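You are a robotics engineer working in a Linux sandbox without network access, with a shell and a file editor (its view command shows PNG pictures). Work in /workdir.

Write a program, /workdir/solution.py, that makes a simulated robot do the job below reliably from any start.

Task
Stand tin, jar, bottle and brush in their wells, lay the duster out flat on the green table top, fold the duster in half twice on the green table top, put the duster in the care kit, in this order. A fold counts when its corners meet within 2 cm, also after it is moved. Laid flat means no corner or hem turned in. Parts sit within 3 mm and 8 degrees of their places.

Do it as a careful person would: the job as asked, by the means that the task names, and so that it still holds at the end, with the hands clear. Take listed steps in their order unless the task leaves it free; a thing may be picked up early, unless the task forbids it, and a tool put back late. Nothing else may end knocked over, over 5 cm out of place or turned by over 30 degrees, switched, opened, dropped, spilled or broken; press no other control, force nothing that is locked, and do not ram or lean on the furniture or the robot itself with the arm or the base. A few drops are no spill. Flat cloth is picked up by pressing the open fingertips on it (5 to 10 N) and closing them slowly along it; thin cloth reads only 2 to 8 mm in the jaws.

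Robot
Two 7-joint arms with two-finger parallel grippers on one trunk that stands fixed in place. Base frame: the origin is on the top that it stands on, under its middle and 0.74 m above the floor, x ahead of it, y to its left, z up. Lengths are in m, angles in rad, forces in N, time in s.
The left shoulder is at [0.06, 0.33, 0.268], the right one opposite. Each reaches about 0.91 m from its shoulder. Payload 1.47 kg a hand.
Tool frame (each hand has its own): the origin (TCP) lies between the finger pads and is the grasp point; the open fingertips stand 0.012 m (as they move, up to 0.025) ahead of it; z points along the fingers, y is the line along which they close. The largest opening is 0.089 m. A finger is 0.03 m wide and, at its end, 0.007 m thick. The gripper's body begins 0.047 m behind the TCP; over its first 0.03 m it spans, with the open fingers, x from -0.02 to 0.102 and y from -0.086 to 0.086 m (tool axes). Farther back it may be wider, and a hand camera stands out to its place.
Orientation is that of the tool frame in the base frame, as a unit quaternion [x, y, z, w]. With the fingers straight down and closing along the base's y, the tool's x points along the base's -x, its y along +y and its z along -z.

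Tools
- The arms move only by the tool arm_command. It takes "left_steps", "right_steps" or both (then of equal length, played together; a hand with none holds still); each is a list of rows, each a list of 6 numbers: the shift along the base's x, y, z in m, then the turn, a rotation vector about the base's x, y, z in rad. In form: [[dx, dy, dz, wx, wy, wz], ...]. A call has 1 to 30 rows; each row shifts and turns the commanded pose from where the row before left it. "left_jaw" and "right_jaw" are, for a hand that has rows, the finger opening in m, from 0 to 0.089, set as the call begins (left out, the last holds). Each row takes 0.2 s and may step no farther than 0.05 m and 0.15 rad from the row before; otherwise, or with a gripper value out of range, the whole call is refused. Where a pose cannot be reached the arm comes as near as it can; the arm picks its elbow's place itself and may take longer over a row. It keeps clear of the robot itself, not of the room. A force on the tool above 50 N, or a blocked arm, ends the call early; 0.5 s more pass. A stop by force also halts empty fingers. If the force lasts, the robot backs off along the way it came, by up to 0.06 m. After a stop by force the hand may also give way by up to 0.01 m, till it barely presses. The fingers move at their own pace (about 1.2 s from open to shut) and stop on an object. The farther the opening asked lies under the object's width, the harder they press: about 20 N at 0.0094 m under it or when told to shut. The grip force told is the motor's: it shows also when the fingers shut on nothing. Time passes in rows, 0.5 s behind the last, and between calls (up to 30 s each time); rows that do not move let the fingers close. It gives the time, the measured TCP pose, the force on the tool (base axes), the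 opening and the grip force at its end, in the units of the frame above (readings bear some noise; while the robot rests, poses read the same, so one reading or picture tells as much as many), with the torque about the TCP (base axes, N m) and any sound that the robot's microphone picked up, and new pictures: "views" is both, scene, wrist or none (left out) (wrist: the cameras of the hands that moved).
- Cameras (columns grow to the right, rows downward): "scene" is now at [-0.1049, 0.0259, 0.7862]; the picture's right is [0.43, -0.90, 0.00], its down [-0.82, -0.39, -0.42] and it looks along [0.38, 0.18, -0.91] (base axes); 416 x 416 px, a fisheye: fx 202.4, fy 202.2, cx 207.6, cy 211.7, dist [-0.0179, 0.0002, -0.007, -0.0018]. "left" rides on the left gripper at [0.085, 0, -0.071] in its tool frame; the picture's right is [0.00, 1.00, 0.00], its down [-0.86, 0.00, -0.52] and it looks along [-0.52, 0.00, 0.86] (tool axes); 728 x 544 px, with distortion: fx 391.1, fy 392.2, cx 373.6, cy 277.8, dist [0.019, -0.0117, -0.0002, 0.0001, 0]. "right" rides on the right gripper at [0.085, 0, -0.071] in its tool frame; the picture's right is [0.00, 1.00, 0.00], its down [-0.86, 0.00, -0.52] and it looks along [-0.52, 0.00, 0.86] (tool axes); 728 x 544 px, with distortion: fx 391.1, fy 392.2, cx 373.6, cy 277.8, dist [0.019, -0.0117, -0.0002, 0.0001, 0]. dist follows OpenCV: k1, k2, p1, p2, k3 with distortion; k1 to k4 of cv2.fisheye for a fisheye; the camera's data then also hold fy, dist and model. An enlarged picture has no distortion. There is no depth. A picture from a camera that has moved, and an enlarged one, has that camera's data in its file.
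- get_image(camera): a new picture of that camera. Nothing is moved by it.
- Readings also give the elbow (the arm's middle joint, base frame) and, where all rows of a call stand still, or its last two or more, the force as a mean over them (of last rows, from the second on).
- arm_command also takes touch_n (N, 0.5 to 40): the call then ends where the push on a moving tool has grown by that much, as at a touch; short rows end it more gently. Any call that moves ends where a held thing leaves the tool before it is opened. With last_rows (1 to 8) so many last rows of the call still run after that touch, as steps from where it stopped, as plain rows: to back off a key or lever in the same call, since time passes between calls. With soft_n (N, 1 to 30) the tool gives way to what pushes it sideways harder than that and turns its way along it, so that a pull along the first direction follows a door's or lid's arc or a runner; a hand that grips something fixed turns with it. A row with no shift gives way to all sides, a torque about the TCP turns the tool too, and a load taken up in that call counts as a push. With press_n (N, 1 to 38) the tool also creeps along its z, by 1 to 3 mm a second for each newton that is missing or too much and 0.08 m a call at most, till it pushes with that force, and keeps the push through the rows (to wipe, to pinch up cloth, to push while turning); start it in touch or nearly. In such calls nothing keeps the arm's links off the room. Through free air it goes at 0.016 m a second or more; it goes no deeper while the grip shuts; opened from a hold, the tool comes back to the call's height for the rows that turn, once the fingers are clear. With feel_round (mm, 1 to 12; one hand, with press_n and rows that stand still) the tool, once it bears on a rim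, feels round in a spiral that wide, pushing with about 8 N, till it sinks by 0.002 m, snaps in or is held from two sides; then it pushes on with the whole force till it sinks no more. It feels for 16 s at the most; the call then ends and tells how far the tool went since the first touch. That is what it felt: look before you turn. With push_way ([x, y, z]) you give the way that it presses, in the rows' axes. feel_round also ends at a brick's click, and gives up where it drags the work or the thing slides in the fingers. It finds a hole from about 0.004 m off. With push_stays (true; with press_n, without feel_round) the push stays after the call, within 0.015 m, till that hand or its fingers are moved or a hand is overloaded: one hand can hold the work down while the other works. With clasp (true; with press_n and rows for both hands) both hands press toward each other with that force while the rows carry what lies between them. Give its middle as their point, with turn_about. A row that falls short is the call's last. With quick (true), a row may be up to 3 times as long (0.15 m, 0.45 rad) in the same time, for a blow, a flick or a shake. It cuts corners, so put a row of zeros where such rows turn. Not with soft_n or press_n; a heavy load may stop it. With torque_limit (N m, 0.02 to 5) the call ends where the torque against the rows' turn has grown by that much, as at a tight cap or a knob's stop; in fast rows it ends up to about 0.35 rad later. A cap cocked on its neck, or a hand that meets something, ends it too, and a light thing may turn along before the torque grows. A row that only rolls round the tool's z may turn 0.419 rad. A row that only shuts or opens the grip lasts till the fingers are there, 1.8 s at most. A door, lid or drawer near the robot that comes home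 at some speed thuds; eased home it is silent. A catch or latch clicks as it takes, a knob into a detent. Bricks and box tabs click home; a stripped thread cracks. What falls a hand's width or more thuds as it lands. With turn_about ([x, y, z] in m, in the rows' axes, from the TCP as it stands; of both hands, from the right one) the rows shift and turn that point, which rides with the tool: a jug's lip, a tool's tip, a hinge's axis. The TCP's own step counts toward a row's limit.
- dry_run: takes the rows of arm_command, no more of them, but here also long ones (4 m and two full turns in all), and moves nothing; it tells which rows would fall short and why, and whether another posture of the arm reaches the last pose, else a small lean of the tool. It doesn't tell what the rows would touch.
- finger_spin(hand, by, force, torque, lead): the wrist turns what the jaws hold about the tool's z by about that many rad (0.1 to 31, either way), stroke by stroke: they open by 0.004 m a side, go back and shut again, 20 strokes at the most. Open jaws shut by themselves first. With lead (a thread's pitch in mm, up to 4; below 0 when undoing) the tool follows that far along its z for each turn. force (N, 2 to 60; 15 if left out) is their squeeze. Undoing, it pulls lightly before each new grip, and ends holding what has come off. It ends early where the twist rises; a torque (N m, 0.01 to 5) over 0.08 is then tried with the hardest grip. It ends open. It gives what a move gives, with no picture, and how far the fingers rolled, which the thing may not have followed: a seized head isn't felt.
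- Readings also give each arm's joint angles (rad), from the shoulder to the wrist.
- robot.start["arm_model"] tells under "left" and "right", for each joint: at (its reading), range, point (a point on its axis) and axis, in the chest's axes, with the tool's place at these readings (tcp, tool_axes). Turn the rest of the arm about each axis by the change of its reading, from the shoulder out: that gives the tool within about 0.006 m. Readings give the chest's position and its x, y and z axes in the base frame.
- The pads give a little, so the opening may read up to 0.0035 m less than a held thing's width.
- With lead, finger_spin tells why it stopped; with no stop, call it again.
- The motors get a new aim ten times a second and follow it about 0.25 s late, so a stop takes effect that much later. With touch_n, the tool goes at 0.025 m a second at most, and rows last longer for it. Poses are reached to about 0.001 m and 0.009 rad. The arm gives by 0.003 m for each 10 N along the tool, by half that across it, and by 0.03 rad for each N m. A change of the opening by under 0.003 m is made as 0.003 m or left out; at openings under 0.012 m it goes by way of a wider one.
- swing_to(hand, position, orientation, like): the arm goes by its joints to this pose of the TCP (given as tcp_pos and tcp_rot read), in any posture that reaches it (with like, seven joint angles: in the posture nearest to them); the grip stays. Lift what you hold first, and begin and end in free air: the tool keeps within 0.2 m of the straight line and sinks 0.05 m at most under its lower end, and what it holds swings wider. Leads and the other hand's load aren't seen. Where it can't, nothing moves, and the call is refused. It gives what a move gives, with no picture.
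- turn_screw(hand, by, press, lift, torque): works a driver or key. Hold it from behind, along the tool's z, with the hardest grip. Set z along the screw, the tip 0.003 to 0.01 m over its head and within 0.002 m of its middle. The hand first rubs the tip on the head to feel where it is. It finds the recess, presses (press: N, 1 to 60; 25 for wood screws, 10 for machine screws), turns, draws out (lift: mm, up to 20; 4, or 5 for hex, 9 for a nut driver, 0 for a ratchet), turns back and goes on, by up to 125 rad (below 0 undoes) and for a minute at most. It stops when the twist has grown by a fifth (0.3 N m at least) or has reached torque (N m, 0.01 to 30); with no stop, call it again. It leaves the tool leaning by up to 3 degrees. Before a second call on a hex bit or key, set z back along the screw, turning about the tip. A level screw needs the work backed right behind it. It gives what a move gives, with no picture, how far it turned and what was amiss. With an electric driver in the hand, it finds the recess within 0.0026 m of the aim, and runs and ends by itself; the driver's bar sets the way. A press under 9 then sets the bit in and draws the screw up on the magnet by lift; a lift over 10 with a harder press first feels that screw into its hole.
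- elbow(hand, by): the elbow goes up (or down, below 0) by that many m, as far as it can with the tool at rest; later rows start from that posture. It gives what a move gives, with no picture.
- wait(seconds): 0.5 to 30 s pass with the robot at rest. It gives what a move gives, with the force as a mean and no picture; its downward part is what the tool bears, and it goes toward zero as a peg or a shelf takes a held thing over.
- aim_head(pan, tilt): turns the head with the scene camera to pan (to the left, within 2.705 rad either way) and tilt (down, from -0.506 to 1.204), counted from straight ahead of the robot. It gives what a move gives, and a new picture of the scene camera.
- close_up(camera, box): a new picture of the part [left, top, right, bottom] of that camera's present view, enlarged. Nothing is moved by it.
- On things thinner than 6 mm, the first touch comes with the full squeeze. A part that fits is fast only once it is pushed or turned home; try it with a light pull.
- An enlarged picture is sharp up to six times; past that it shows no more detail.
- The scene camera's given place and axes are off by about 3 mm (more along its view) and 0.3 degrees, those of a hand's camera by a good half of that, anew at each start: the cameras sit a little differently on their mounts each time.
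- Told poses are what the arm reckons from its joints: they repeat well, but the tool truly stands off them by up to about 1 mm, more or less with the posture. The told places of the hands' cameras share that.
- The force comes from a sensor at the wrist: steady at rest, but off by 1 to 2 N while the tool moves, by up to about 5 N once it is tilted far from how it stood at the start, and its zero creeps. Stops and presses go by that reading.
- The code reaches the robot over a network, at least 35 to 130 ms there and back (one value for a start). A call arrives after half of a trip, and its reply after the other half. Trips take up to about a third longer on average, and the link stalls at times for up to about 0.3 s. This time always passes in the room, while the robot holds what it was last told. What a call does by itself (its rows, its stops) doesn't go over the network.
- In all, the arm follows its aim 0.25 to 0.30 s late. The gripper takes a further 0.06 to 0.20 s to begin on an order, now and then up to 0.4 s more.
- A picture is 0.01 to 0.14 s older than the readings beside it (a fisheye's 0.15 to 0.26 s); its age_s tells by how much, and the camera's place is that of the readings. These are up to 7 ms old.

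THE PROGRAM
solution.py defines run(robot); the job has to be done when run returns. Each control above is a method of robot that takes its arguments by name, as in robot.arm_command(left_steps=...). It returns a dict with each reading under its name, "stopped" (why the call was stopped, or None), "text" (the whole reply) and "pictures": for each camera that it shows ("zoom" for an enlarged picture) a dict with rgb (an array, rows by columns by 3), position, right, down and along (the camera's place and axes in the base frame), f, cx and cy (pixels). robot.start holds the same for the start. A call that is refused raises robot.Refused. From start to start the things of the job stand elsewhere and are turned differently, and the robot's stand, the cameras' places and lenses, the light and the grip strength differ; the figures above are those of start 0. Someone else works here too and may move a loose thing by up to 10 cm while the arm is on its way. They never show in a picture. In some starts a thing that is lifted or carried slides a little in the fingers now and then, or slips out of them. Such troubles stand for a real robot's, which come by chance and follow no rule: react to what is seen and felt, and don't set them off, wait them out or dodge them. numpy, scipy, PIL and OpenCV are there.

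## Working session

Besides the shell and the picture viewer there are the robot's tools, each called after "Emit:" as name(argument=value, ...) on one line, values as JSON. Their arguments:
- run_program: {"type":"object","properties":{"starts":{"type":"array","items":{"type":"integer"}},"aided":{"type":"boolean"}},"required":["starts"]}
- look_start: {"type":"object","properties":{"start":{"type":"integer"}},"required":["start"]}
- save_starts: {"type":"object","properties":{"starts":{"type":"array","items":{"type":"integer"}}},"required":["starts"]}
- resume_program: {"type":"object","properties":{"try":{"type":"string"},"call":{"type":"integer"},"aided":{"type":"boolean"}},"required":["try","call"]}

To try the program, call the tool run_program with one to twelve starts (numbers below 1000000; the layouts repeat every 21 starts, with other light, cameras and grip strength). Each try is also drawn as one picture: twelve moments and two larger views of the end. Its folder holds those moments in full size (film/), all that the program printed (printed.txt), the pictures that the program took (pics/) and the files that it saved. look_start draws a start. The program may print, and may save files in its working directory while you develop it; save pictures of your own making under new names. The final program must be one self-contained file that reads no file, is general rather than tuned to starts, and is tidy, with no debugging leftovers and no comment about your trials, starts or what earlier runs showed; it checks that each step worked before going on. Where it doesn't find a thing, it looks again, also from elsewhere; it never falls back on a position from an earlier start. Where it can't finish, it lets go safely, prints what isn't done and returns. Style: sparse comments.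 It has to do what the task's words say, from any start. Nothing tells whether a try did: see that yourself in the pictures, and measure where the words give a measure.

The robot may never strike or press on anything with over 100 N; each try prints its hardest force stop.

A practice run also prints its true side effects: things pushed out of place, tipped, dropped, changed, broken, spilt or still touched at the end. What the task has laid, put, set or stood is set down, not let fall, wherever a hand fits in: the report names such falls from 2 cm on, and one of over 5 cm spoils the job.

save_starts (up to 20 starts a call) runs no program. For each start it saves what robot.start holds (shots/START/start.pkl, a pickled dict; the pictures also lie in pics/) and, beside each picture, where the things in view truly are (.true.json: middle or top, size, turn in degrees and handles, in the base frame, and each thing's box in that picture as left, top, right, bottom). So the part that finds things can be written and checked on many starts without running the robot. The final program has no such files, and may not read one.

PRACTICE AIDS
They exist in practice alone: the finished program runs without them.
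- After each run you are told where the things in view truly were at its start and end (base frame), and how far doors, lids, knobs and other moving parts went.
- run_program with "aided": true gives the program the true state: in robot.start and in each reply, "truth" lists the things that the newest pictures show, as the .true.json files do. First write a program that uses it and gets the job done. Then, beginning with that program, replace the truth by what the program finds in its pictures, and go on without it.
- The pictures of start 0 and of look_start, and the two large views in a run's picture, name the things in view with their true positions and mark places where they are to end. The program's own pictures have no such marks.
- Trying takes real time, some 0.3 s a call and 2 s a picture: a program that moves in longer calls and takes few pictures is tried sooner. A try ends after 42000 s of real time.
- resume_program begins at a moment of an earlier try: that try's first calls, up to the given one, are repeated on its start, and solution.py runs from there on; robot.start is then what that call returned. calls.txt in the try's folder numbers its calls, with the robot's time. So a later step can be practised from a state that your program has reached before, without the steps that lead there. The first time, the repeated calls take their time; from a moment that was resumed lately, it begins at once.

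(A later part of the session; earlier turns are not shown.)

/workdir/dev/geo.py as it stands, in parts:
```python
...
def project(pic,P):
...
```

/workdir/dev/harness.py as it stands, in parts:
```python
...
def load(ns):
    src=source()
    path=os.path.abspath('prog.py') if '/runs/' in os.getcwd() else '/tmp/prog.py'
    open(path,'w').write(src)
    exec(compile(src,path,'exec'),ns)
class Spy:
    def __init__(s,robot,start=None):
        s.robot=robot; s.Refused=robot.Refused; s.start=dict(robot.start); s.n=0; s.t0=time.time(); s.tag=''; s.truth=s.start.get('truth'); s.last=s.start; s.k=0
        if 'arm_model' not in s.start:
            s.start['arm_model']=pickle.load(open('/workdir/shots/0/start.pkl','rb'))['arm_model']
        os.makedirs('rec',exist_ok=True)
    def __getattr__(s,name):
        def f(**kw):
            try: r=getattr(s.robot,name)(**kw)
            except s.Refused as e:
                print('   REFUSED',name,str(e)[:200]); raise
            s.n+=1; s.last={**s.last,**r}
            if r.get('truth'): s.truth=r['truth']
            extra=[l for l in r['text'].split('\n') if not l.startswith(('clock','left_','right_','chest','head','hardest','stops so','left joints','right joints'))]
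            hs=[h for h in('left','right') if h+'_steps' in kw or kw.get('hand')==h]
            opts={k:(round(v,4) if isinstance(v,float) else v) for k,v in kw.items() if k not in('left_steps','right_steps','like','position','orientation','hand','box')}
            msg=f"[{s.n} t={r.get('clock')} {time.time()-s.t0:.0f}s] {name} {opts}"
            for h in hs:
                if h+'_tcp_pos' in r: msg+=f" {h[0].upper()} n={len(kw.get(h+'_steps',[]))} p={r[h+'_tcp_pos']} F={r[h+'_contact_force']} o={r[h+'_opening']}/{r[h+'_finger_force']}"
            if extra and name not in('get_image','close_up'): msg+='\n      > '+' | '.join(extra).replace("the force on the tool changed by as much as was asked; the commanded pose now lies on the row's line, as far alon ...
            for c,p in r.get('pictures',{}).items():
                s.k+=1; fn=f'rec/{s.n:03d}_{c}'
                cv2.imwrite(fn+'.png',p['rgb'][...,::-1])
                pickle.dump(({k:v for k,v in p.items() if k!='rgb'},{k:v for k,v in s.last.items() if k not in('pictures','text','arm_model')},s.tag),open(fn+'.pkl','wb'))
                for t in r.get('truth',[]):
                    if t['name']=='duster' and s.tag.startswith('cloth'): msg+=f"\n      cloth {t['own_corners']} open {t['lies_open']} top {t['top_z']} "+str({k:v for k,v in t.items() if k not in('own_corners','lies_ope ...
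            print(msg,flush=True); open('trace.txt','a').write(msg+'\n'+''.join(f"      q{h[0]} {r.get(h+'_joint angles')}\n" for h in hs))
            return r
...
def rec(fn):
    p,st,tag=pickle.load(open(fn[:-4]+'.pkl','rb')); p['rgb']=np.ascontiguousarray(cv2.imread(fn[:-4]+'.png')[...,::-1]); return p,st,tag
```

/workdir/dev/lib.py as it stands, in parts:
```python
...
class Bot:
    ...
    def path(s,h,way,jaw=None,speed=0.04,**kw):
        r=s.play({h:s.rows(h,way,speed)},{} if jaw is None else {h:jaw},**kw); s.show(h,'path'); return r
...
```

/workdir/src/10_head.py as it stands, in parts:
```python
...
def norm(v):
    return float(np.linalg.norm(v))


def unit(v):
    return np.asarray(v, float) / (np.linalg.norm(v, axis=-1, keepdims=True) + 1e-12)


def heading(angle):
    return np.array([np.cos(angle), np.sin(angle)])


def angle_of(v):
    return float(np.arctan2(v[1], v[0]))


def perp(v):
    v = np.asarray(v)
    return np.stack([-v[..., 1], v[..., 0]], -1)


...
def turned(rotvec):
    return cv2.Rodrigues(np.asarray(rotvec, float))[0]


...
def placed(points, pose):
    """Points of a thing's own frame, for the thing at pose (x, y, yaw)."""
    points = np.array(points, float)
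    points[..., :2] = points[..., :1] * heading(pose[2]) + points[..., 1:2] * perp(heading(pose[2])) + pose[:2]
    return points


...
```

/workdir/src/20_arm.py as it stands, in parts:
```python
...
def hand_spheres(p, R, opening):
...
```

View /workdir/viz/m.png

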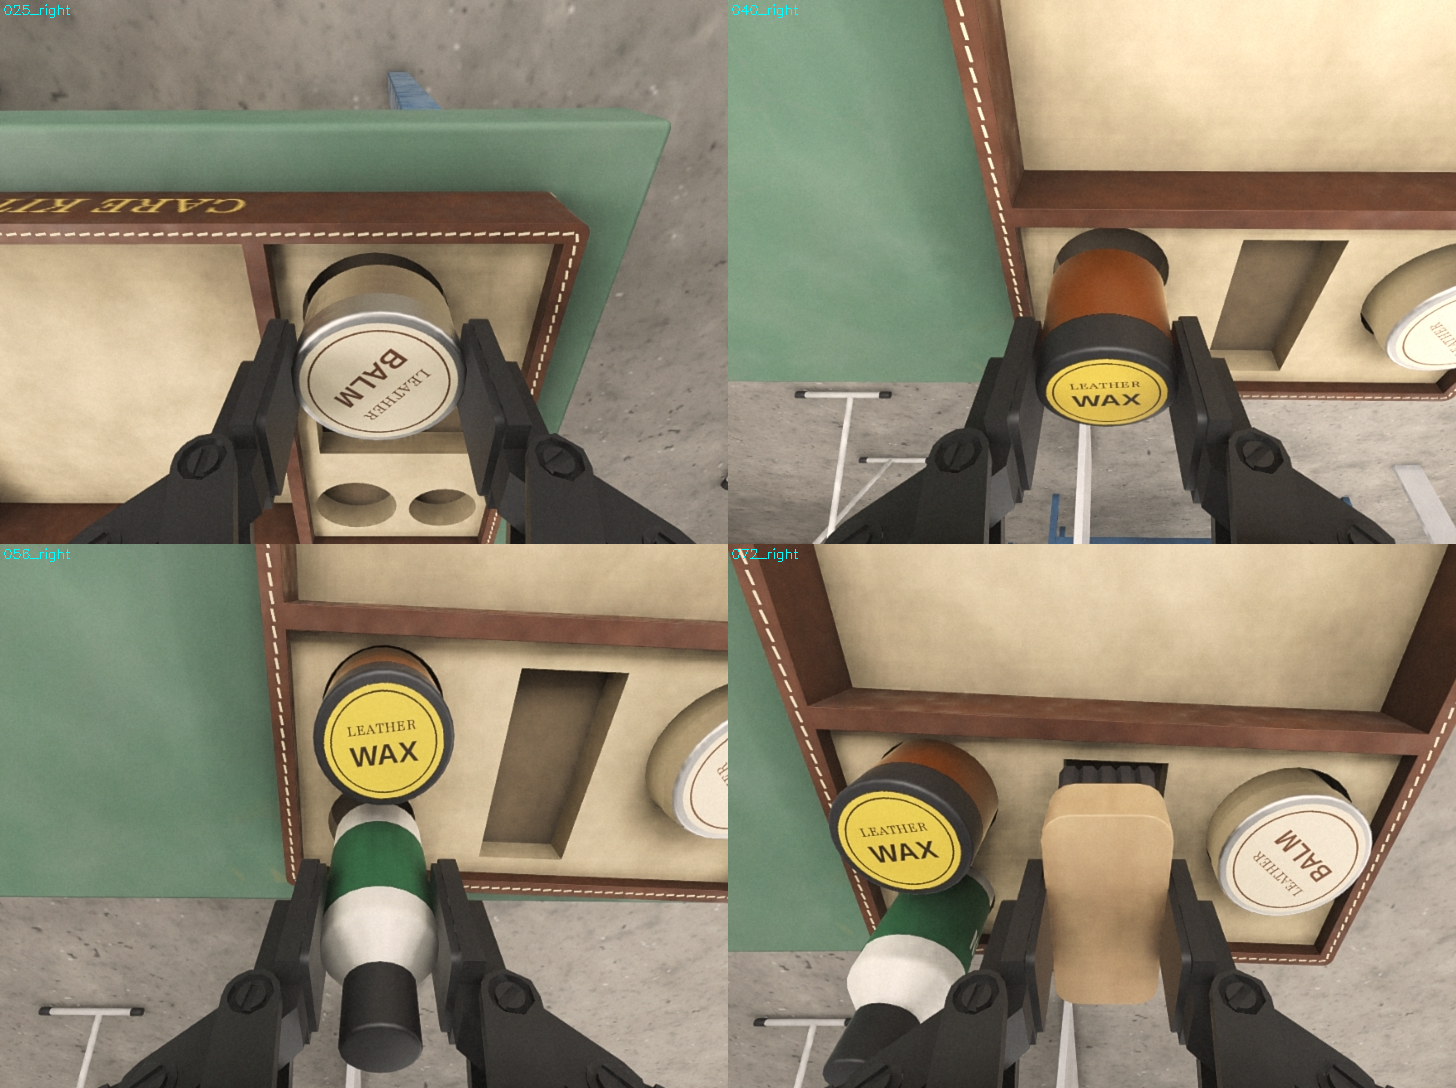

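```bash
cd /workdir; python - <<'E'
import re
s=open('dev/harness.py').read()
s=s.replace("print(msg,flush=True); open","(print(msg,flush=True) if s.loud else 0); open").replace("def __init__(s,robot,start=None):\n        s.robot=robot;","def __init__(s,robot,loud=False):\n        s.loud=loud; s.robot=robot;").replace("print('   REFUSED',name,str(e)[:200]); raise","open('trace.txt','a').write(f'   REFUSED {name} {str(e)[:300]}\\n'); raise")
open('dev/harness.py','w').write(s)
E
cat > dev/colours.py <<'E'
import sys,glob; sys.path.insert(0,'/workdir/dev')
import harness; harness.load(globals())
from geo import *
def samp(p,P):
    uv=project(p,P); ok=(uv[:,0]>2)&(uv[:,0]<p['rgb'].shape[1]-3)&(uv[:,1]>2)&(uv[:,1]<340)
    if ok.sum()<len(P)*.6: return None
    uv=uv[ok].round().astype(int); return np.median(p['rgb'][uv[:,1],uv[:,0]],0)
def disc(c,r,z): 
    a=np.linspace(0,6.28,24); return np.c_[c[0]+r*np.cos(a),c[1]+r*np.sin(a),np.full(24,z)]
for d in sorted(glob.glob('runs/008*'))+['runs/007_start0']:
    gs=[];out={}
    for f in sorted(glob.glob(d+'/rec/*_right.png'))[:12]:
        p,st,tag=harness.rec(f); im=p['rgb'].astype(float)
        m=(im[...,1]>im[...,0]*1.12)&(im[...,1]>im[...,2]*1.05)
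        g=np.median(im[m],0); gs.append(g)
        for t in st['truth']:
            n=t['name']
            if 'centre' not in t: continue
            c=t['centre']
            P={'balm tin':disc(c,0.017,0.028),'wax jar':disc(c,0.013,0.042),'lotion bottle':disc(c,0.004,0.084),'horsehair brush':disc(c,0.009,0.036)}.get(n)
            if n=='care kit': P=disc(placed([0.05,0],np.array([c[0],c[1],np.radians(t['yaw'])])),0.05,0.005)
            if n=='duster': P=disc(c,0.012,0.02)
            v=samp(p,P)
            if v is not None: out.setdefault(n,[]).append(v/g*[100,140,108])
    gs=np.array(gs); print(d[5:],'G',gs[:,1].astype(int),np.median(gs/gs[:,1:2],0).round(2))
    print('    ',' '.join(f"{n.split()[-1]}{np.median(v,0).astype(int)}" for n,v in sorted(out.items())))
E
python dev/colours.py
```

```text
008_start1 G [134 135 136 133 123 122 115 132 118 135] [0.8  1.   0.83]
     tin[227 247 210] kit[201 216 168] duster[162 109  46] brush[209 213 156] bottle[69 76 72] jar[223 230 101]
008_start10 G [135 130 129 123 125 140 110 121 136] [0.81 1.   0.82]
     tin[233 255 217] kit[193 210 159] duster[192 146  72] brush[204 206 151] bottle[63 70 64] jar[213 216  84]
008_start13 G [121 127 126 128 118 116 115 118 113 103] [0.79 1.   0.9 ]
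     tin[226 240 195] kit[198 209 157] duster[163 115  52] brush[206 198 140] bottle[60 63 61] jar[217 219  93]
008_start14 G [133 145 145 148 143 146 134 125 134 138] [0.84 1.   0.85]
     tin[221 238 197] kit[189 201 155] duster[157 104  41] brush[199 191 136] bottle[66 73 68] jar[219 223  96]
008_start17 G [122 130 113 120 128 119 115 124 111 116] [0.83 1.   0.84]
     tin[239 253 216] kit[207 218 169] brush[209 201 147] bottle[67 73 68] jar[206 210  86]
008_start19 G [134 163 125 145 134 139 103 132 122 118] [0.8  1.   0.86]
     tin[218 237 197] kit[195 203 157] duster[143 137  93] brush[205 201 146] bottle[67 74 69] jar[207 212  88]
008_start20 G [133 143 145 150 148 151 134 139 134 133] [0.8  1.   0.85]
     tin[225 241 200] kit[204 215 167] duster[158 106  46] brush[204 205 151] bottle[63 71 65] jar[221 217  91]
008_start29 G [136 140 137 140 151 137 121 143 127 124] [0.84 1.   0.82]
     tin[223 243 204] kit[197 209 160] duster[144  89  36] brush[205 192 138] bottle[63 67 64] jar[206 214  92]
008_start3 G [128 142 130 135 139 125 126 140 130 128] [0.77 1.   0.91]
     tin[212 232 194] kit[190 201 154] duster[119 111  72] brush[196 188 133] bottle[63 71 65] jar[202 208  88]
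008_start4 G [128 144 138 134 128 123 134 127 122 134] [0.8  1.   0.84]
     tin[216 237 200] kit[193 208 162] duster[158 120  63] brush[194 192 137] bottle[115 131 119] jar[213 212  84]
008_start7 G [136 147 152 119 147 147 143 145 126 129] [0.79 1.   0.9 ]
     tin[223 242 200] kit[185 199 151] duster[158  99  40] brush[207 200 141] bottle[66 75 69] jar[196 204  86]
008_start9 G [131 128 132 126 125 124 123 118 119 117] [0.83 1.   0.82]
     tin[219 241 203] kit[203 216 167] duster[139  91  46] brush[211 201 146] bottle[60 67 62] jar[204 209  87]
007_start0 G [143 149 145 125 125 122 119 134 133 122 144 141] [0.83 1.   0.83]
     tin[205 224 183] kit[195 209 161] duster[165 124  61] brush[190 191 137] bottle[73 82 75] jar[206 211  89]
```

```bash
cd /workdir; cat > src/40_view.py <<'E'
# ---------------------------------------------------------------- pictures

TABLE_GREEN = np.float32([112, 140, 117])
# Bands of log(red / green), log(blue / green) and brightness, once the table has been given its true colour.
COLOURS = {
    "table": ((-0.40, -0.11), (-0.36, -0.03), (45, 230)),
    "cream": ((0.00, 0.20), (-0.45, -0.11), (85, 330)),
    "well": ((0.00, 0.40), (-0.70, -0.10), (15, 200)),
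    "leather": ((0.27, 1.00), (-0.55, 0.00), (15, 135)),
    "label": ((-0.05, 0.09), (-0.17, 0.00), (165, 330)),
    "white": ((-0.13, 0.09), (-0.17, 0.08), (125, 330)),
    "black": ((-0.20, 0.22), (-0.22, 0.22), (-20, 105)),
    "yellow": ((-0.02, 0.24), (-1.60, -0.50), (120, 330)),
    "amber": ((0.35, 1.50), (-2.00, -0.40), (15, 125)),
    "band": ((-1.60, -0.36), (-0.70, -0.10), (15, 150)),
    "wood": ((0.09, 0.30), (-0.50, -0.17), (100, 330)),
    "orange": ((0.24, 1.20), (-2.50, -0.52), (30, 330)),
}


def within(value, band, soft):
    return np.clip(np.minimum(value - band[0], band[1] - value) / soft + 0.5, 0, 1)


class View:
    def __init__(self, picture, blockers=()):
        self.eye = np.array(picture["position"], float)
        self.axes = Rotation.from_matrix(np.array([picture[k] for k in ("right", "down", "along")]).T).as_matrix()
        self.focal = np.array([picture["f"], picture.get("fy", picture["f"])])
        self.centre = np.array([picture["cx"], picture["cy"]])
        self.dist, self.fisheye = picture.get("dist", np.zeros(5)), picture.get("model") == "fisheye"
        rgb = picture["rgb"].astype(np.float32) + 1
        green = (rgb[..., 1] > 1.1 * rgb[..., 0]) & (rgb[..., 1] > 1.04 * rgb[..., 2]) & (rgb[..., 1] > 70) \
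            & (rgb[..., 1] < 1.5 * rgb[..., 0])
        self.gain = TABLE_GREEN / np.median(rgb[green], 0) if green.mean() > 0.01 else np.ones(3, np.float32)
        self.rgb = rgb * self.gain
        self.grey = self.rgb.mean(2)
        r, g, b = cv2.split(cv2.GaussianBlur(self.rgb, (0, 0), 0.7))
        self.tones = np.log(r / g), np.log(b / g), (r + g + b) / 3
        self.maps = {"any": np.ones_like(self.grey), "clear": np.ones_like(self.grey)}
        for s in blockers:
            self.block(s)

    def block(self, sphere):
        way = sphere[:3] - self.eye
        if norm(way) < 1.2 * sphere[3] or way @ self.axes[:, 2] < 0.3 * norm(way):
            return
        a = unit(np.cross(way, self.axes[:, 0] + 0.01))
        turns = np.linspace(0, 2 * np.pi, 12, endpoint=False)[:, None]
        rim = sphere[:3] + 1.1 * sphere[3] * (np.cos(turns) * a + np.sin(turns) * np.cross(unit(way), a))
        cv2.fillConvexPoly(self.maps["clear"], self.project(rim).clip(-3000, 3000).round().astype(np.int32), 0.0)

    def colour(self, name):
        if name not in self.maps:
            if name.startswith("not "):
                self.maps[name] = 1 - self.colour(name[4:])
            else:
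                bands = zip(self.tones, COLOURS[name], (0.05, 0.07, 30))
                self.maps[name] = np.prod([within(*band) for band in bands], 0)
        return self.maps[name]

    def project(self, points):
        c, k = (np.asarray(points, float) - self.eye) @ self.axes, self.dist
        if self.fisheye:
            r = np.hypot(c[..., :1], c[..., 1:2]) + 1e-12
            t = np.minimum(np.arctan2(r, c[..., 2:]), 1.6)
            n = c[..., :2] / r * t * np.polyval([k[3], k[2], k[1], k[0], 1], t * t)
        else:
            n = c[..., :2] / np.maximum(c[..., 2:], 1e-4)
            r2 = np.minimum((n * n).sum(-1, keepdims=True), 2.5)
            tangential = np.array([k[3], k[2]])
            n = n * (np.polyval([k[4], k[1], k[0], 1], r2) + 2 * (n @ tangential)[..., None]) + r2 * tangential
        return n * self.focal + self.centre

    def pixels(self, image, uv, outside=0.0):
        shape = uv.shape[:-1]
        flat = np.clip(uv.reshape(-1, 2), -9, 9999).astype(np.float32)
        padded = np.resize(flat, (len(flat) // 512 + 1, 512, 2))
        values = cv2.remap(image, padded, None, cv2.INTER_LINEAR, borderValue=outside)
        return values.reshape((-1,) + image.shape[2:])[:len(flat)].reshape(shape + image.shape[2:])

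    def sample(self, name, points):
        return self.pixels(self.colour(name), self.project(points))


class Edge:
    """A line on a thing, with the way to its brighter side and the colours on either side."""

    def __init__(self, points, toward, bright, dark, shown=True):
        keep = np.broadcast_to(shown, len(points))
        self.points, self.along = points[keep], unit(np.gradient(points, axis=0))[keep]
        self.toward = np.broadcast_to(toward, points.shape)[keep]
        self.bright, self.dark = bright, dark

    def seek(self, view, p, R, reach):
        """Model points in sight, their normals in the picture, where the edge lies and whether it was found."""
        world = self.points @ R.T + p
        uv = view.project(world)
        along = unit(view.project(world + 1e-4 * self.along @ R.T) - uv)
        normal = perp(along)
        normal *= np.sign(((view.project(world + 1e-4 * self.toward @ R.T) - uv) * normal).sum(1))[:, None]
        offsets = np.arange(-reach - 4, reach + 4.1, 0.5)
        across = uv[:, None] + offsets[:, None] * normal[:, None]
        clear = view.pixels(view.colour("clear"), across)[:, np.abs(offsets) <= 4].min(1) > 0.99
        profile = sum(view.pixels(view.grey, across + k * along[:, None]) for k in (-1.5, 0, 1.5)) / 3
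        stroke = self.dark == "stroke"
        slope = ndimage.gaussian_filter1d(profile, 2.0, axis=1, order=1 + stroke, mode="nearest") * (1 + 3 * stroke)
        score = np.sqrt(np.maximum(slope, 0)) * np.roll(view.pixels(view.colour(self.bright), across), -6, 1)
        score *= np.roll(view.pixels(view.colour(self.bright if stroke else self.dark), across), 6, 1)
        score *= (slope >= np.roll(slope, 1, 1)) & (slope >= np.roll(slope, -1, 1)) & (np.abs(offsets) <= reach)
        best = (score * (1 - 0.4 * np.abs(offsets) / reach)).argmax(1).clip(1, len(offsets) - 2)
        rows = np.arange(len(uv))
        a, b, c = (slope[rows, best + k] for k in (-1, 0, 1))
        offset = offsets[best] + 0.25 * np.clip((a - c) / (a - 2 * b + c - 1e-9), -1, 1)
        found = (score[rows, best] > 0.6) & (b > 0.8)
        return [v[clear] for v in (self.points, normal, uv + offset[:, None] * normal, found)]


def fit_edges(view, model, p, R, spread, reaches=(14, 6, 3)):
    """Refine a pose by a model's edges. Gives the pose, the share of edge points in sight that agree, their count."""
    def pose(x):
        return p + x[:3], turned(x[3:]) @ R

    def misses(x):
        q, S = pose(x)
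        return ((view.project(points[found] @ S.T + q) - targets[found]) * normals[found]).sum(1)

    x, spread = np.zeros(6), np.asarray(spread, float)
    for reach in reaches:
        q, S = pose(x)
        parts = [edge.seek(view, q, S, reach) for edge in model((view.eye - q) @ S) if len(edge.points)]
        points, normals, targets, found = (np.concatenate(part) for part in zip(*parts))
        if found.sum() < 8:
            return p, R, 0.0, 0
        for _ in range(6):
            miss = misses(x)
            J = np.array([(misses(x + 1e-6 * e) - miss) / 1e-6 for e in np.eye(6)]).T
            weight = 1 / (1 + (miss / (reach / 4)) ** 2) / 1.5 ** 2
            x = x - np.linalg.solve(J.T * weight @ J + np.diag(spread ** -2), J.T * weight @ miss + x / spread ** 2)
    agree = int((np.abs(misses(x)) < 1.5).sum())
    return *pose(x), agree / len(found), agree


E
cat > src/45_models.py <<'E'
# ---------------------------------------------------------------- the things, each in its own frame

G = dict(tin_ring=0.0206, tin_z=0.028, jar_disc=0.0172, jar_z=0.042, jar_lid=0.031, jar_r=0.0205,
         b_r=0.017, b_low=0.008, b_high=0.048, b_neck=0.066, b_cap=0.009, b_z=0.084,
         br_l=0.0375, br_w=0.017, br_c=0.009, br_low=0.022, br_z=0.036,
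         tu=-0.087, tv=-0.063, tr=0.0268, ju=-0.077, jv=0.0655, jr=0.0214, bu=-0.124, bv=0.066, br=0.0178,
         su=-0.0994, sv=0.0, sl=0.0385, sw=0.018, u0=-0.1465, u1=-0.051, u2=-0.045, u3=0.1465, v=0.096,
         top=0.03, div=0.03, ins=0.024, floor=0.005)


def ring(radius, z, count=60):
    out = at(heading(np.linspace(0, 2 * np.pi, count, endpoint=False)).T, 0.0)
    return radius * out + z * UP, out


def facing(points, normals, eye, least=0.2):
    return (unit(at(eye - points, 0.0)) * normals).sum(1) > least


def flanks(radius, low, high, eye, count=8):
    """The two outlines of an upright cylinder, with their outward normals."""
    for side in (-1, 1):
        out = at(heading(angle_of(eye) + side * np.arccos(min(1.0, radius / norm(eye[:2])))), 0.0)
        yield np.linspace(radius * out + low * UP, radius * out + high * UP, count), out


def rounded_box(half, corner, z, spacing=0.002):
    centres = (np.array(half) - corner) * np.array([[1, 1], [-1, 1], [-1, -1], [1, -1]])
    points, normals = [], []
    for k, centre in enumerate(centres):
        out = heading((k + np.linspace(0, 1, 7)) * np.pi / 2).T
        run = np.linspace(centre, centres[(k + 1) % 4], int(norm(centre - centres[(k + 1) % 4]) / spacing) + 2)[1:-1]
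        points += [centre + corner * out, run + corner * out[-1]]
        normals += [out, np.tile(out[-1], (len(run), 1))]
    return at(np.vstack(points), z), at(np.vstack(normals), 0.0)


def tin_edges(eye):
    return [Edge(*ring(G['tin_ring'], G['tin_z']), "label", "stroke")]


def jar_edges(eye):
    disc, out = ring(G['jar_disc'], G['jar_z'])
    return [Edge(disc, -out, "yellow", "black")]


def bottle_edges(eye):
    edges = []
    for radius, z, way, dark in ((G['b_r'], G['b_low'], -UP, "band"), (G['b_r'], G['b_high'], UP, "band"),
                                 (G['b_cap'], G['b_neck'], -UP, "black")):
        points, out = ring(radius, z)
        edges.append(Edge(points, way, "white", dark, facing(points, out, eye)))
    top, out = ring(G['b_cap'], G['b_z'], 30)
    edges.append(Edge(top, out, "not black", "black", ~facing(top, out, eye, -0.2)))
    for points, out in flanks(G['b_cap'], G['b_neck'] + 0.002, G['b_z'] - 0.002, eye):
        edges.append(Edge(points, out, "not black", "black", norm(eye[:2]) > 0.03))
    return edges


def brush_edges(eye):
    top, out = rounded_box((G['br_l'], G['br_w']), G['br_c'], G['br_z'])
    low = at(top, G['br_low'])
    return [Edge(top, -out, "wood", "not wood", ~facing(top, out, eye, -0.05)),
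            Edge(low, UP - out, "wood", "not wood", facing(low, out, eye, 0.05))]


def kit_edges(eye, filled=()):
    edges = []
    for name, u, v, r in (("tin", 'tu', 'tv', 'tr'), ("jar", 'ju', 'jv', 'jr'), ("bottle", 'bu', 'bv', 'br')):
        points, out = ring(G[r], G['ins'], 48)
        edges.append(Edge(points + [G[u], G[v], 0], out, "cream", "well", name not in filled))
    points, out = rounded_box((G['sl'], G['sw']), 1e-4, G['ins'], 0.003)
    edges.append(Edge(points + [G['su'], G['sv'], 0], out, "cream", "well", (np.abs(out).max(1) > 0.999) & ("brush" not in filled)))
    for (a, ta), (b, tb), floor in (((G['u0'], G['top']), (G['u1'], G['div']), G['ins']), ((G['u2'], G['div']), (G['u3'], G['top']), G['floor'])):
        corners = np.array([[a, -G['v']], [b, -G['v']], [b, G['v']], [a, G['v']]])
        for start, end, top in zip(corners, np.roll(corners, -1, 0), (G['top'], tb, G['top'], ta)):
            inward = perp(unit(end - start))
            z = floor if (eye[:2] - start) @ inward > 0 else top
            points = np.linspace(start, end, int(norm(end - start) / 0.004))[2:-2]
            edges.append(Edge(at(points, z), at(inward, 0.0), "cream", "leather"))
    return edges


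E
cat > dev/fit1.py <<'E'
import sys,glob,time; sys.path.insert(0,'/workdir/dev')
import harness; harness.load(globals())
import pickle
MODELS={'care kit':kit_edges,'balm tin':tin_edges,'wax jar':jar_edges,'lotion bottle':bottle_edges,'horsehair brush':brush_edges}
def view_of(f):
    p,st,tag=harness.rec(f); h='left' if 'left' in f.split('/')[-1] else 'right'
    R=Rotation.from_quat(st[h+'_tcp_rot']).as_matrix()
    return View(p,hand_spheres(np.array(st[h+'_tcp_pos']),R,st[h+'_opening'])),st,tag
def truepose(t):
    yaw=np.radians(t['yaw'])+(np.pi/2 if 'brush' in t['name'] else 0)
    return at(t['centre'],t['foot_top_z'][0]),turned(yaw*UP)
def draw(im,v,model,p,R):
    for e in model((v.eye-p)@R):
        if not len(e.points): continue
        P,n,tg,ok=e.seek(v,p,R,3)
        for u,o in zip(v.project(P@R.T+p),ok): cv2.circle(im,tuple((u*16).astype(int)),14,(255,0,0) if o else (0,0,255),-1,cv2.LINE_AA,4)
if __name__=='__main__':
    ims=[]
    for f in sys.argv[1:]:
        v,st,tag=view_of(f); im=v.rgb.clip(0,255).astype(np.uint8)[...,::-1].copy(); s=f[-20:]+' '+tag
        for t in st['truth']:
            if t['name'] in MODELS and 'centre' in t:
                p0,R0=truepose(t); t0=time.time()
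                p,R,share,n=fit_edges(v,MODELS[t['name']],p0,R0,[.01,.01,.002,.003,.003,.1])
                s+=f" | {t['name'].split()[-1]} {((p-p0)*1000).round(1)} {share:.2f} {n}"
                draw(im,v,MODELS[t['name']],p,R)
        print(s); ims.append(im)
    while len(ims)%2: ims.append(ims[0]*0)
    cv2.imwrite('viz/m.png',np.vstack([np.hstack(ims[i:i+2]) for i in range(0,len(ims),2)]))
E
python dev/fit1.py runs/008_start1/rec/{009,019}_right.png runs/007_start0/rec/{056,072}_right.png
```

```text
t1/rec/009_right.png kit | kit [-2.2  0.8 -0.8] 0.85 402 | brush [2.4 1.6 1.9] 0.64 64 | tin [-3.   2.   0.2] 0.81 25 | jar [-2.9  0.6  0.3] 0.57 34 | bottle [-6.3  2.7 -0.4] 0.49 28
t1/rec/019_right.png hover jar | kit [0. 0. 0.] 0.00 0 | brush [-1.3  2.4  3.5] 0.99 96 | tin [0. 0. 0.] 0.00 0 | jar [-2.4 -0.4  1.6] 1.00 60 | bottle [-3.3  1.6  0.1] 0.35 31
t0/rec/056_right.png above bottle | kit [ 0.8  0.3 -1.8] 0.47 156 | brush [0. 0. 0.] 0.00 0 | tin [ 0.6 -0.  -0.1] 1.00 20 | jar [ 1.2 -0.3 -1. ] 1.00 60 | bottle [ 1.4 -6.  -3.1] 0.59 55
t0/rec/072_right.png above brush | kit [ 1.3 -0.3 -2.6] 0.33 126 | brush [2.  2.2 1. ] 0.69 33 | tin [ 1.7 -0.8 -0.8] 1.00 60 | jar [ 1.4 -0.6 -1.1] 1.00 60 | bottle [ 1.3 -0.2  0.9] 0.52 28
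```

View /workdir/viz/m.png

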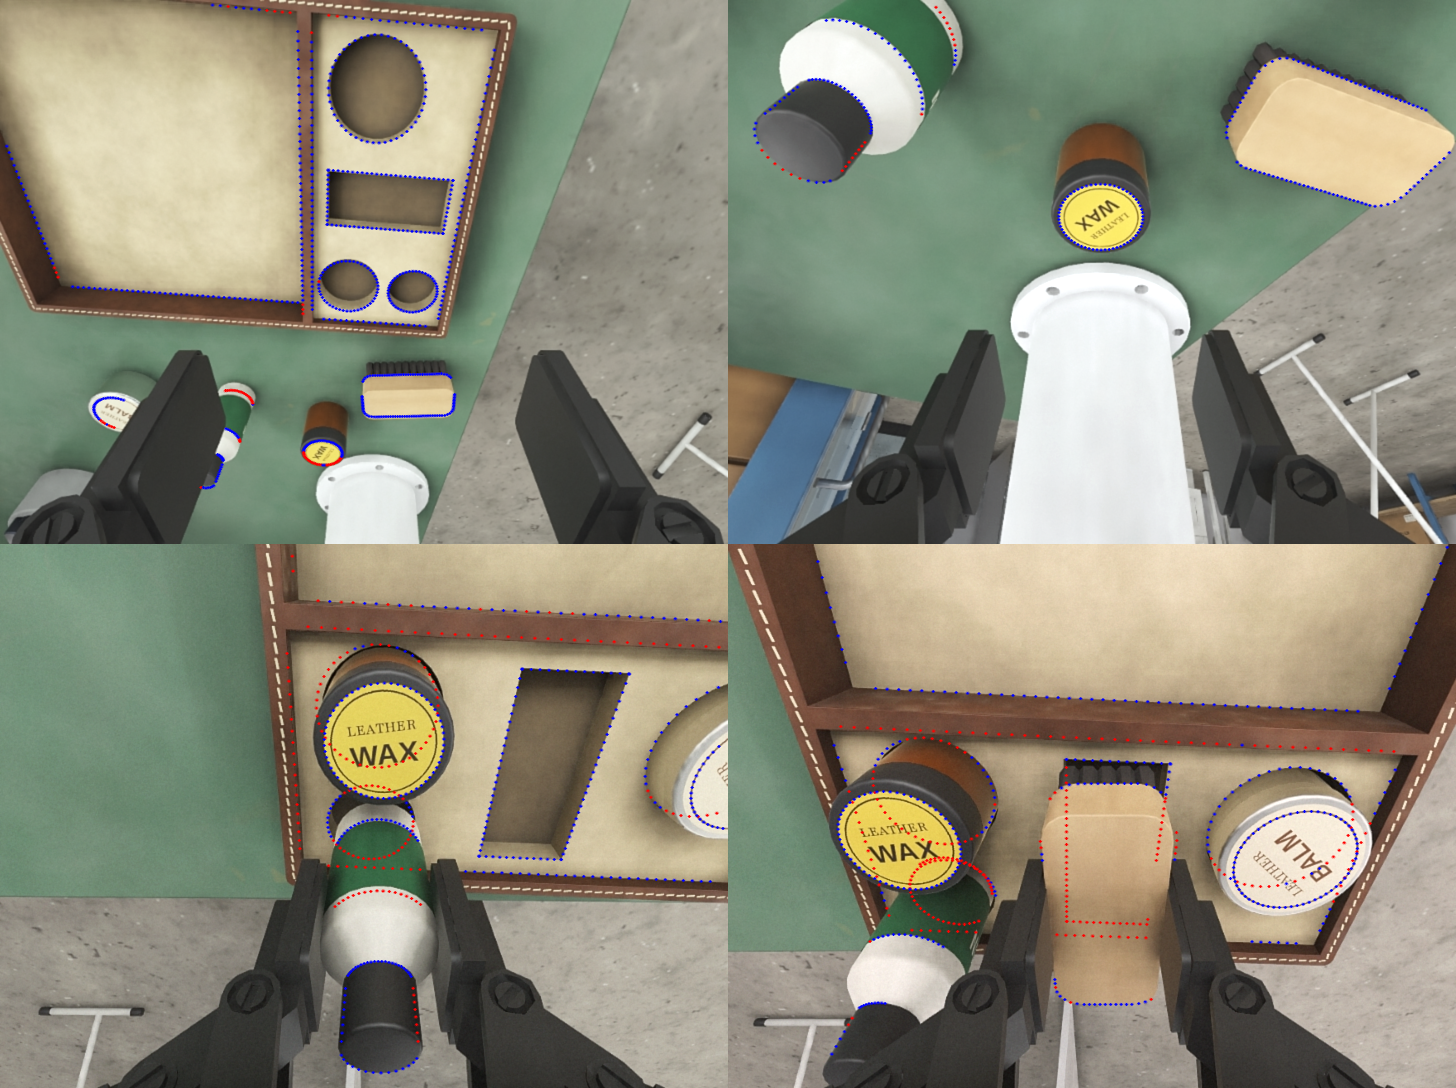

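```bash
cd /workdir; cat > dev/bundle.py <<'E'
import sys; sys.path.insert(0,'/workdir/dev')
from fit1 import *
import fit1, scipy.sparse as sp, scipy.sparse.linalg as sl
G=fit1.G
G.update(b_low=0.0105,b_high=0.046,div=0.027)
keys=list(G); G0=dict(G)
idx={}; prior=[]
def var(name,sig):
    if name not in idx: idx[name]=len(prior); prior.extend(sig)
    return idx[name]
for k in keys: var(k,[0.0003 if k in('b_r','tin_z','jar_z','b_z','br_z','ins','floor','top') else 0.003])
obs=[]
for d in sorted(glob.glob('runs/008*'))+['runs/007_start0']:
    fs=sorted(glob.glob(d+'/rec/*_right.png'))
    if '007' in d: fs=fs[:6]
    for f in fs:
        v,st,tag=view_of(f)
        if tag=='overview': continue
        v.e0,v.a0=v.eye.copy(),v.axes.copy()
        for t in st['truth']:
            if t['name'] in MODELS and 'centre' in t and (norm(v.eye-t['centre'])<0.25 or 'kit' in t['name'] and tag=='kit'):
                p0,R0=truepose(t)
                p,R,share,n=fit_edges(v,MODELS[t['name']],p0,R0,[.01,.01,.002,.003,.003,.1])
                if n<20 or share<0.3 or norm(p-p0)>0.008: continue
                obs.append(dict(v=v,name=t['name'],p0=p0,R0=R0,f=f,m=var(('m',d),[.002]*3+[.003]*3),w=var(('w',f),[.0004]*3+[.001]*3),t=var(('t',d,t['name']),[.0004,.0004,.006]),fit=(p,R)))
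prior=np.array(prior); X=np.zeros(len(prior)); print(len(obs),len(X))
def setup(o,X):
    v=o['v']; m=X[o['m']:o['m']+6]; w=X[o['w']:o['w']+6]; t=X[o['t']:o['t']+3]
    v.eye=v.e0+v.a0@m[:3]+w[:3]; v.axes=turned(w[3:])@v.a0@turned(m[3:])
    return o['p0']+[t[0],t[1],0],turned(t[2]*UP)@o['R0']
for it,reach in enumerate((7,6,5,4,3,3,3)):
    rows=[];rhs=[];stat={}
    for o in obs:
        v=o['v']; model=MODELS[o['name']]
        p,R=setup(o,X); ps,Rs=o['fit'] if it==0 else (p,R)
        eye=(v.eye-ps)@Rs; es=model(eye); allp=np.vstack([e.points for e in es])
        P,N,T,ok=(np.concatenate(x) for x in zip(*[e.seek(v,ps,Rs,reach) for e in es if len(e.points)]))
        if ok.sum()<8: continue
        sel=cdist(P[ok],allp).argmin(1); N,T=N[ok],T[ok]
        def res(X,pts=allp):
            p,R=setup(o,X); return ((v.project(pts[sel]@R.T+p)-T)*N).sum(1)
        r=res(X); w=1/np.sqrt(1+(r/(20 if it==0 else reach/4))**2)/1.5; cols=[];J=[]
        for j in [*range(o['m'],o['m']+6),*range(o['w'],o['w']+6),*range(o['t'],o['t']+3)]:
            Y=X.copy(); Y[j]+=1e-6; cols.append(j); J.append((res(Y)-r)/1e-6)
        for k in keys:
            G[k]+=1e-8; pts=np.vstack([e.points for e in model(eye)]); G[k]-=1e-8
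            if pts.shape==allp.shape and np.abs(pts-allp).max()>1e-10: cols.append(idx[k]); J.append((res(X,pts)-r)/1e-8)
        J=np.array(J).T*w[:,None]
        rows.append(sp.csr_matrix((J.ravel(),np.tile(cols,len(r)),np.arange(len(r)+1)*len(cols)),shape=(len(r),len(X)))); rhs.append(r*w)
        stat.setdefault(o['name'],[]).append((np.median(abs(r)),ok.mean()))
    A=sp.vstack(rows); b=np.concatenate(rhs); H=(A.T@A).toarray()+np.diag(prior**-2.)
    X-=np.linalg.solve(H,A.T@b+X/prior**2)
    for k in keys: G[k]=G0[k]+X[idx[k]]
    print(it,{k.split()[-1]:np.mean(v,0).round(2).tolist() for k,v in stat.items()})
C=np.sqrt(np.diag(np.linalg.inv(H)))
print(', '.join(f"{k}={G[k]*1000:.2f}({C[idx[k]]*1000:.2f})" for k in keys))
M=np.array([X[i:i+6] for k,i in idx.items() if k[0]=='m' and len(k)==2 and not isinstance(k,str)]); print((M*1000).round(1))
W=np.array([X[i:i+6] for k,i in idx.items() if k[0]=='w' and not isinstance(k,str)]); print(W.std(0)*1000)
E
time python dev/bundle.py
```

```text
124 873
0 {'kit': [2.45, 0.94], 'tin': [3.28, 1.0], 'brush': [2.81, 0.99], 'jar': [3.42, 0.95], 'bottle': [4.93, 0.95]}
1 {'kit': [0.19, 0.94], 'tin': [0.2, 1.0], 'brush': [0.12, 0.99], 'jar': [0.08, 0.95], 'bottle': [0.19, 0.93]}
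2 {'kit': [0.1, 0.94], 'tin': [0.06, 1.0], 'brush': [0.08, 0.99], 'jar': [0.07, 0.95], 'bottle': [0.11, 0.93]}
3 {'kit': [0.1, 0.94], 'tin': [0.06, 1.0], 'brush': [0.08, 0.99], 'jar': [0.07, 0.95], 'bottle': [0.11, 0.93]}
4 {'kit': [0.1, 0.94], 'tin': [0.06, 1.0], 'brush': [0.08, 0.99], 'jar': [0.07, 0.95], 'bottle': [0.11, 0.93]}
5 {'kit': [0.1, 0.94], 'tin': [0.06, 1.0], 'brush': [0.09, 0.99], 'jar': [0.07, 0.95], 'bottle': [0.11, 0.93]}
6 {'kit': [0.1, 0.94], 'tin': [0.07, 1.0], 'brush': [0.09, 0.99], 'jar': [0.07, 0.95], 'bottle': [0.11, 0.93]}
tin_ring=20.50(0.03), tin_z=28.38(0.17), jar_disc=17.18(0.03), jar_z=42.47(0.15), jar_lid=31.00(3.00), jar_r=20.50(3.00), b_r=17.11(0.10), b_low=16.27(0.34), b_high=49.90(0.28), b_neck=68.34(0.19), b_cap=9.32(0.03), b_z=83.67(0.17), br_l=37.50(0.07), br_w=17.00(0.05), br_c=8.40(0.18), br_low=18.33(0.22), br_z=35.83(0.18), tu=-86.49(0.13), tv=-62.04(0.05), tr=26.76(0.03), ju=-76.50(0.13), jv=64.00(0.06), jr=21.25(0.02), bu=-122.52(0.13), bv=66.01(0.06), br=17.75(0.02), su=-98.52(0.13), sv=0.97(0.02), sl=38.35(0.04), sw=17.85(0.02), u0=-145.51(0.14), u1=-51.62(0.13), u2=-44.49(0.14), u3=145.62(0.24), v=95.04(0.07), top=29.94(0.22), div=29.73(0.18), ins=24.05(0.15), floor=5.01(0.16)
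[[ 0.5 -2.  -0.  -0.3  2.1  0.1]
 [-0.9  0.2  0.9  0.   0.  -0.7]
 [-1.5 -0.3 -1.8 -0.6  1.5  1.5]
 [-1.8 -0.  -1.1 -0.4  2.   3.2]
 [ 1.2 -1.3  5.9 -0.9  4.2 -2.5]
 [ 1.  -0.9 -0.8 -0.8 -0.3 -2.7]
 [-1.4 -0.4 -0.7 -6.   0.9 -3. ]
 [ 1.8 -0.1  2.   0.8  3.5 -0.3]
 [-2.2 -1.7  0.5 -1.9  1.7  3. ]
 [-0.5  2.6 -1.8 -3.   1.1  1.5]
 [ 0.4  1.1 -0.   1.7  1.7  2.4]
 [-0.7 -0.5 -3.  -2.9 -1.6 -3.8]
 [-0.6 -0.5 -1.4 -0.4 -2.6  0.8]]
[0.1861 0.1888 0.1359 0.3081 0.323  0.2322]
real	0m38.960s
user	0m36.936s
sys	0m2.178s
```

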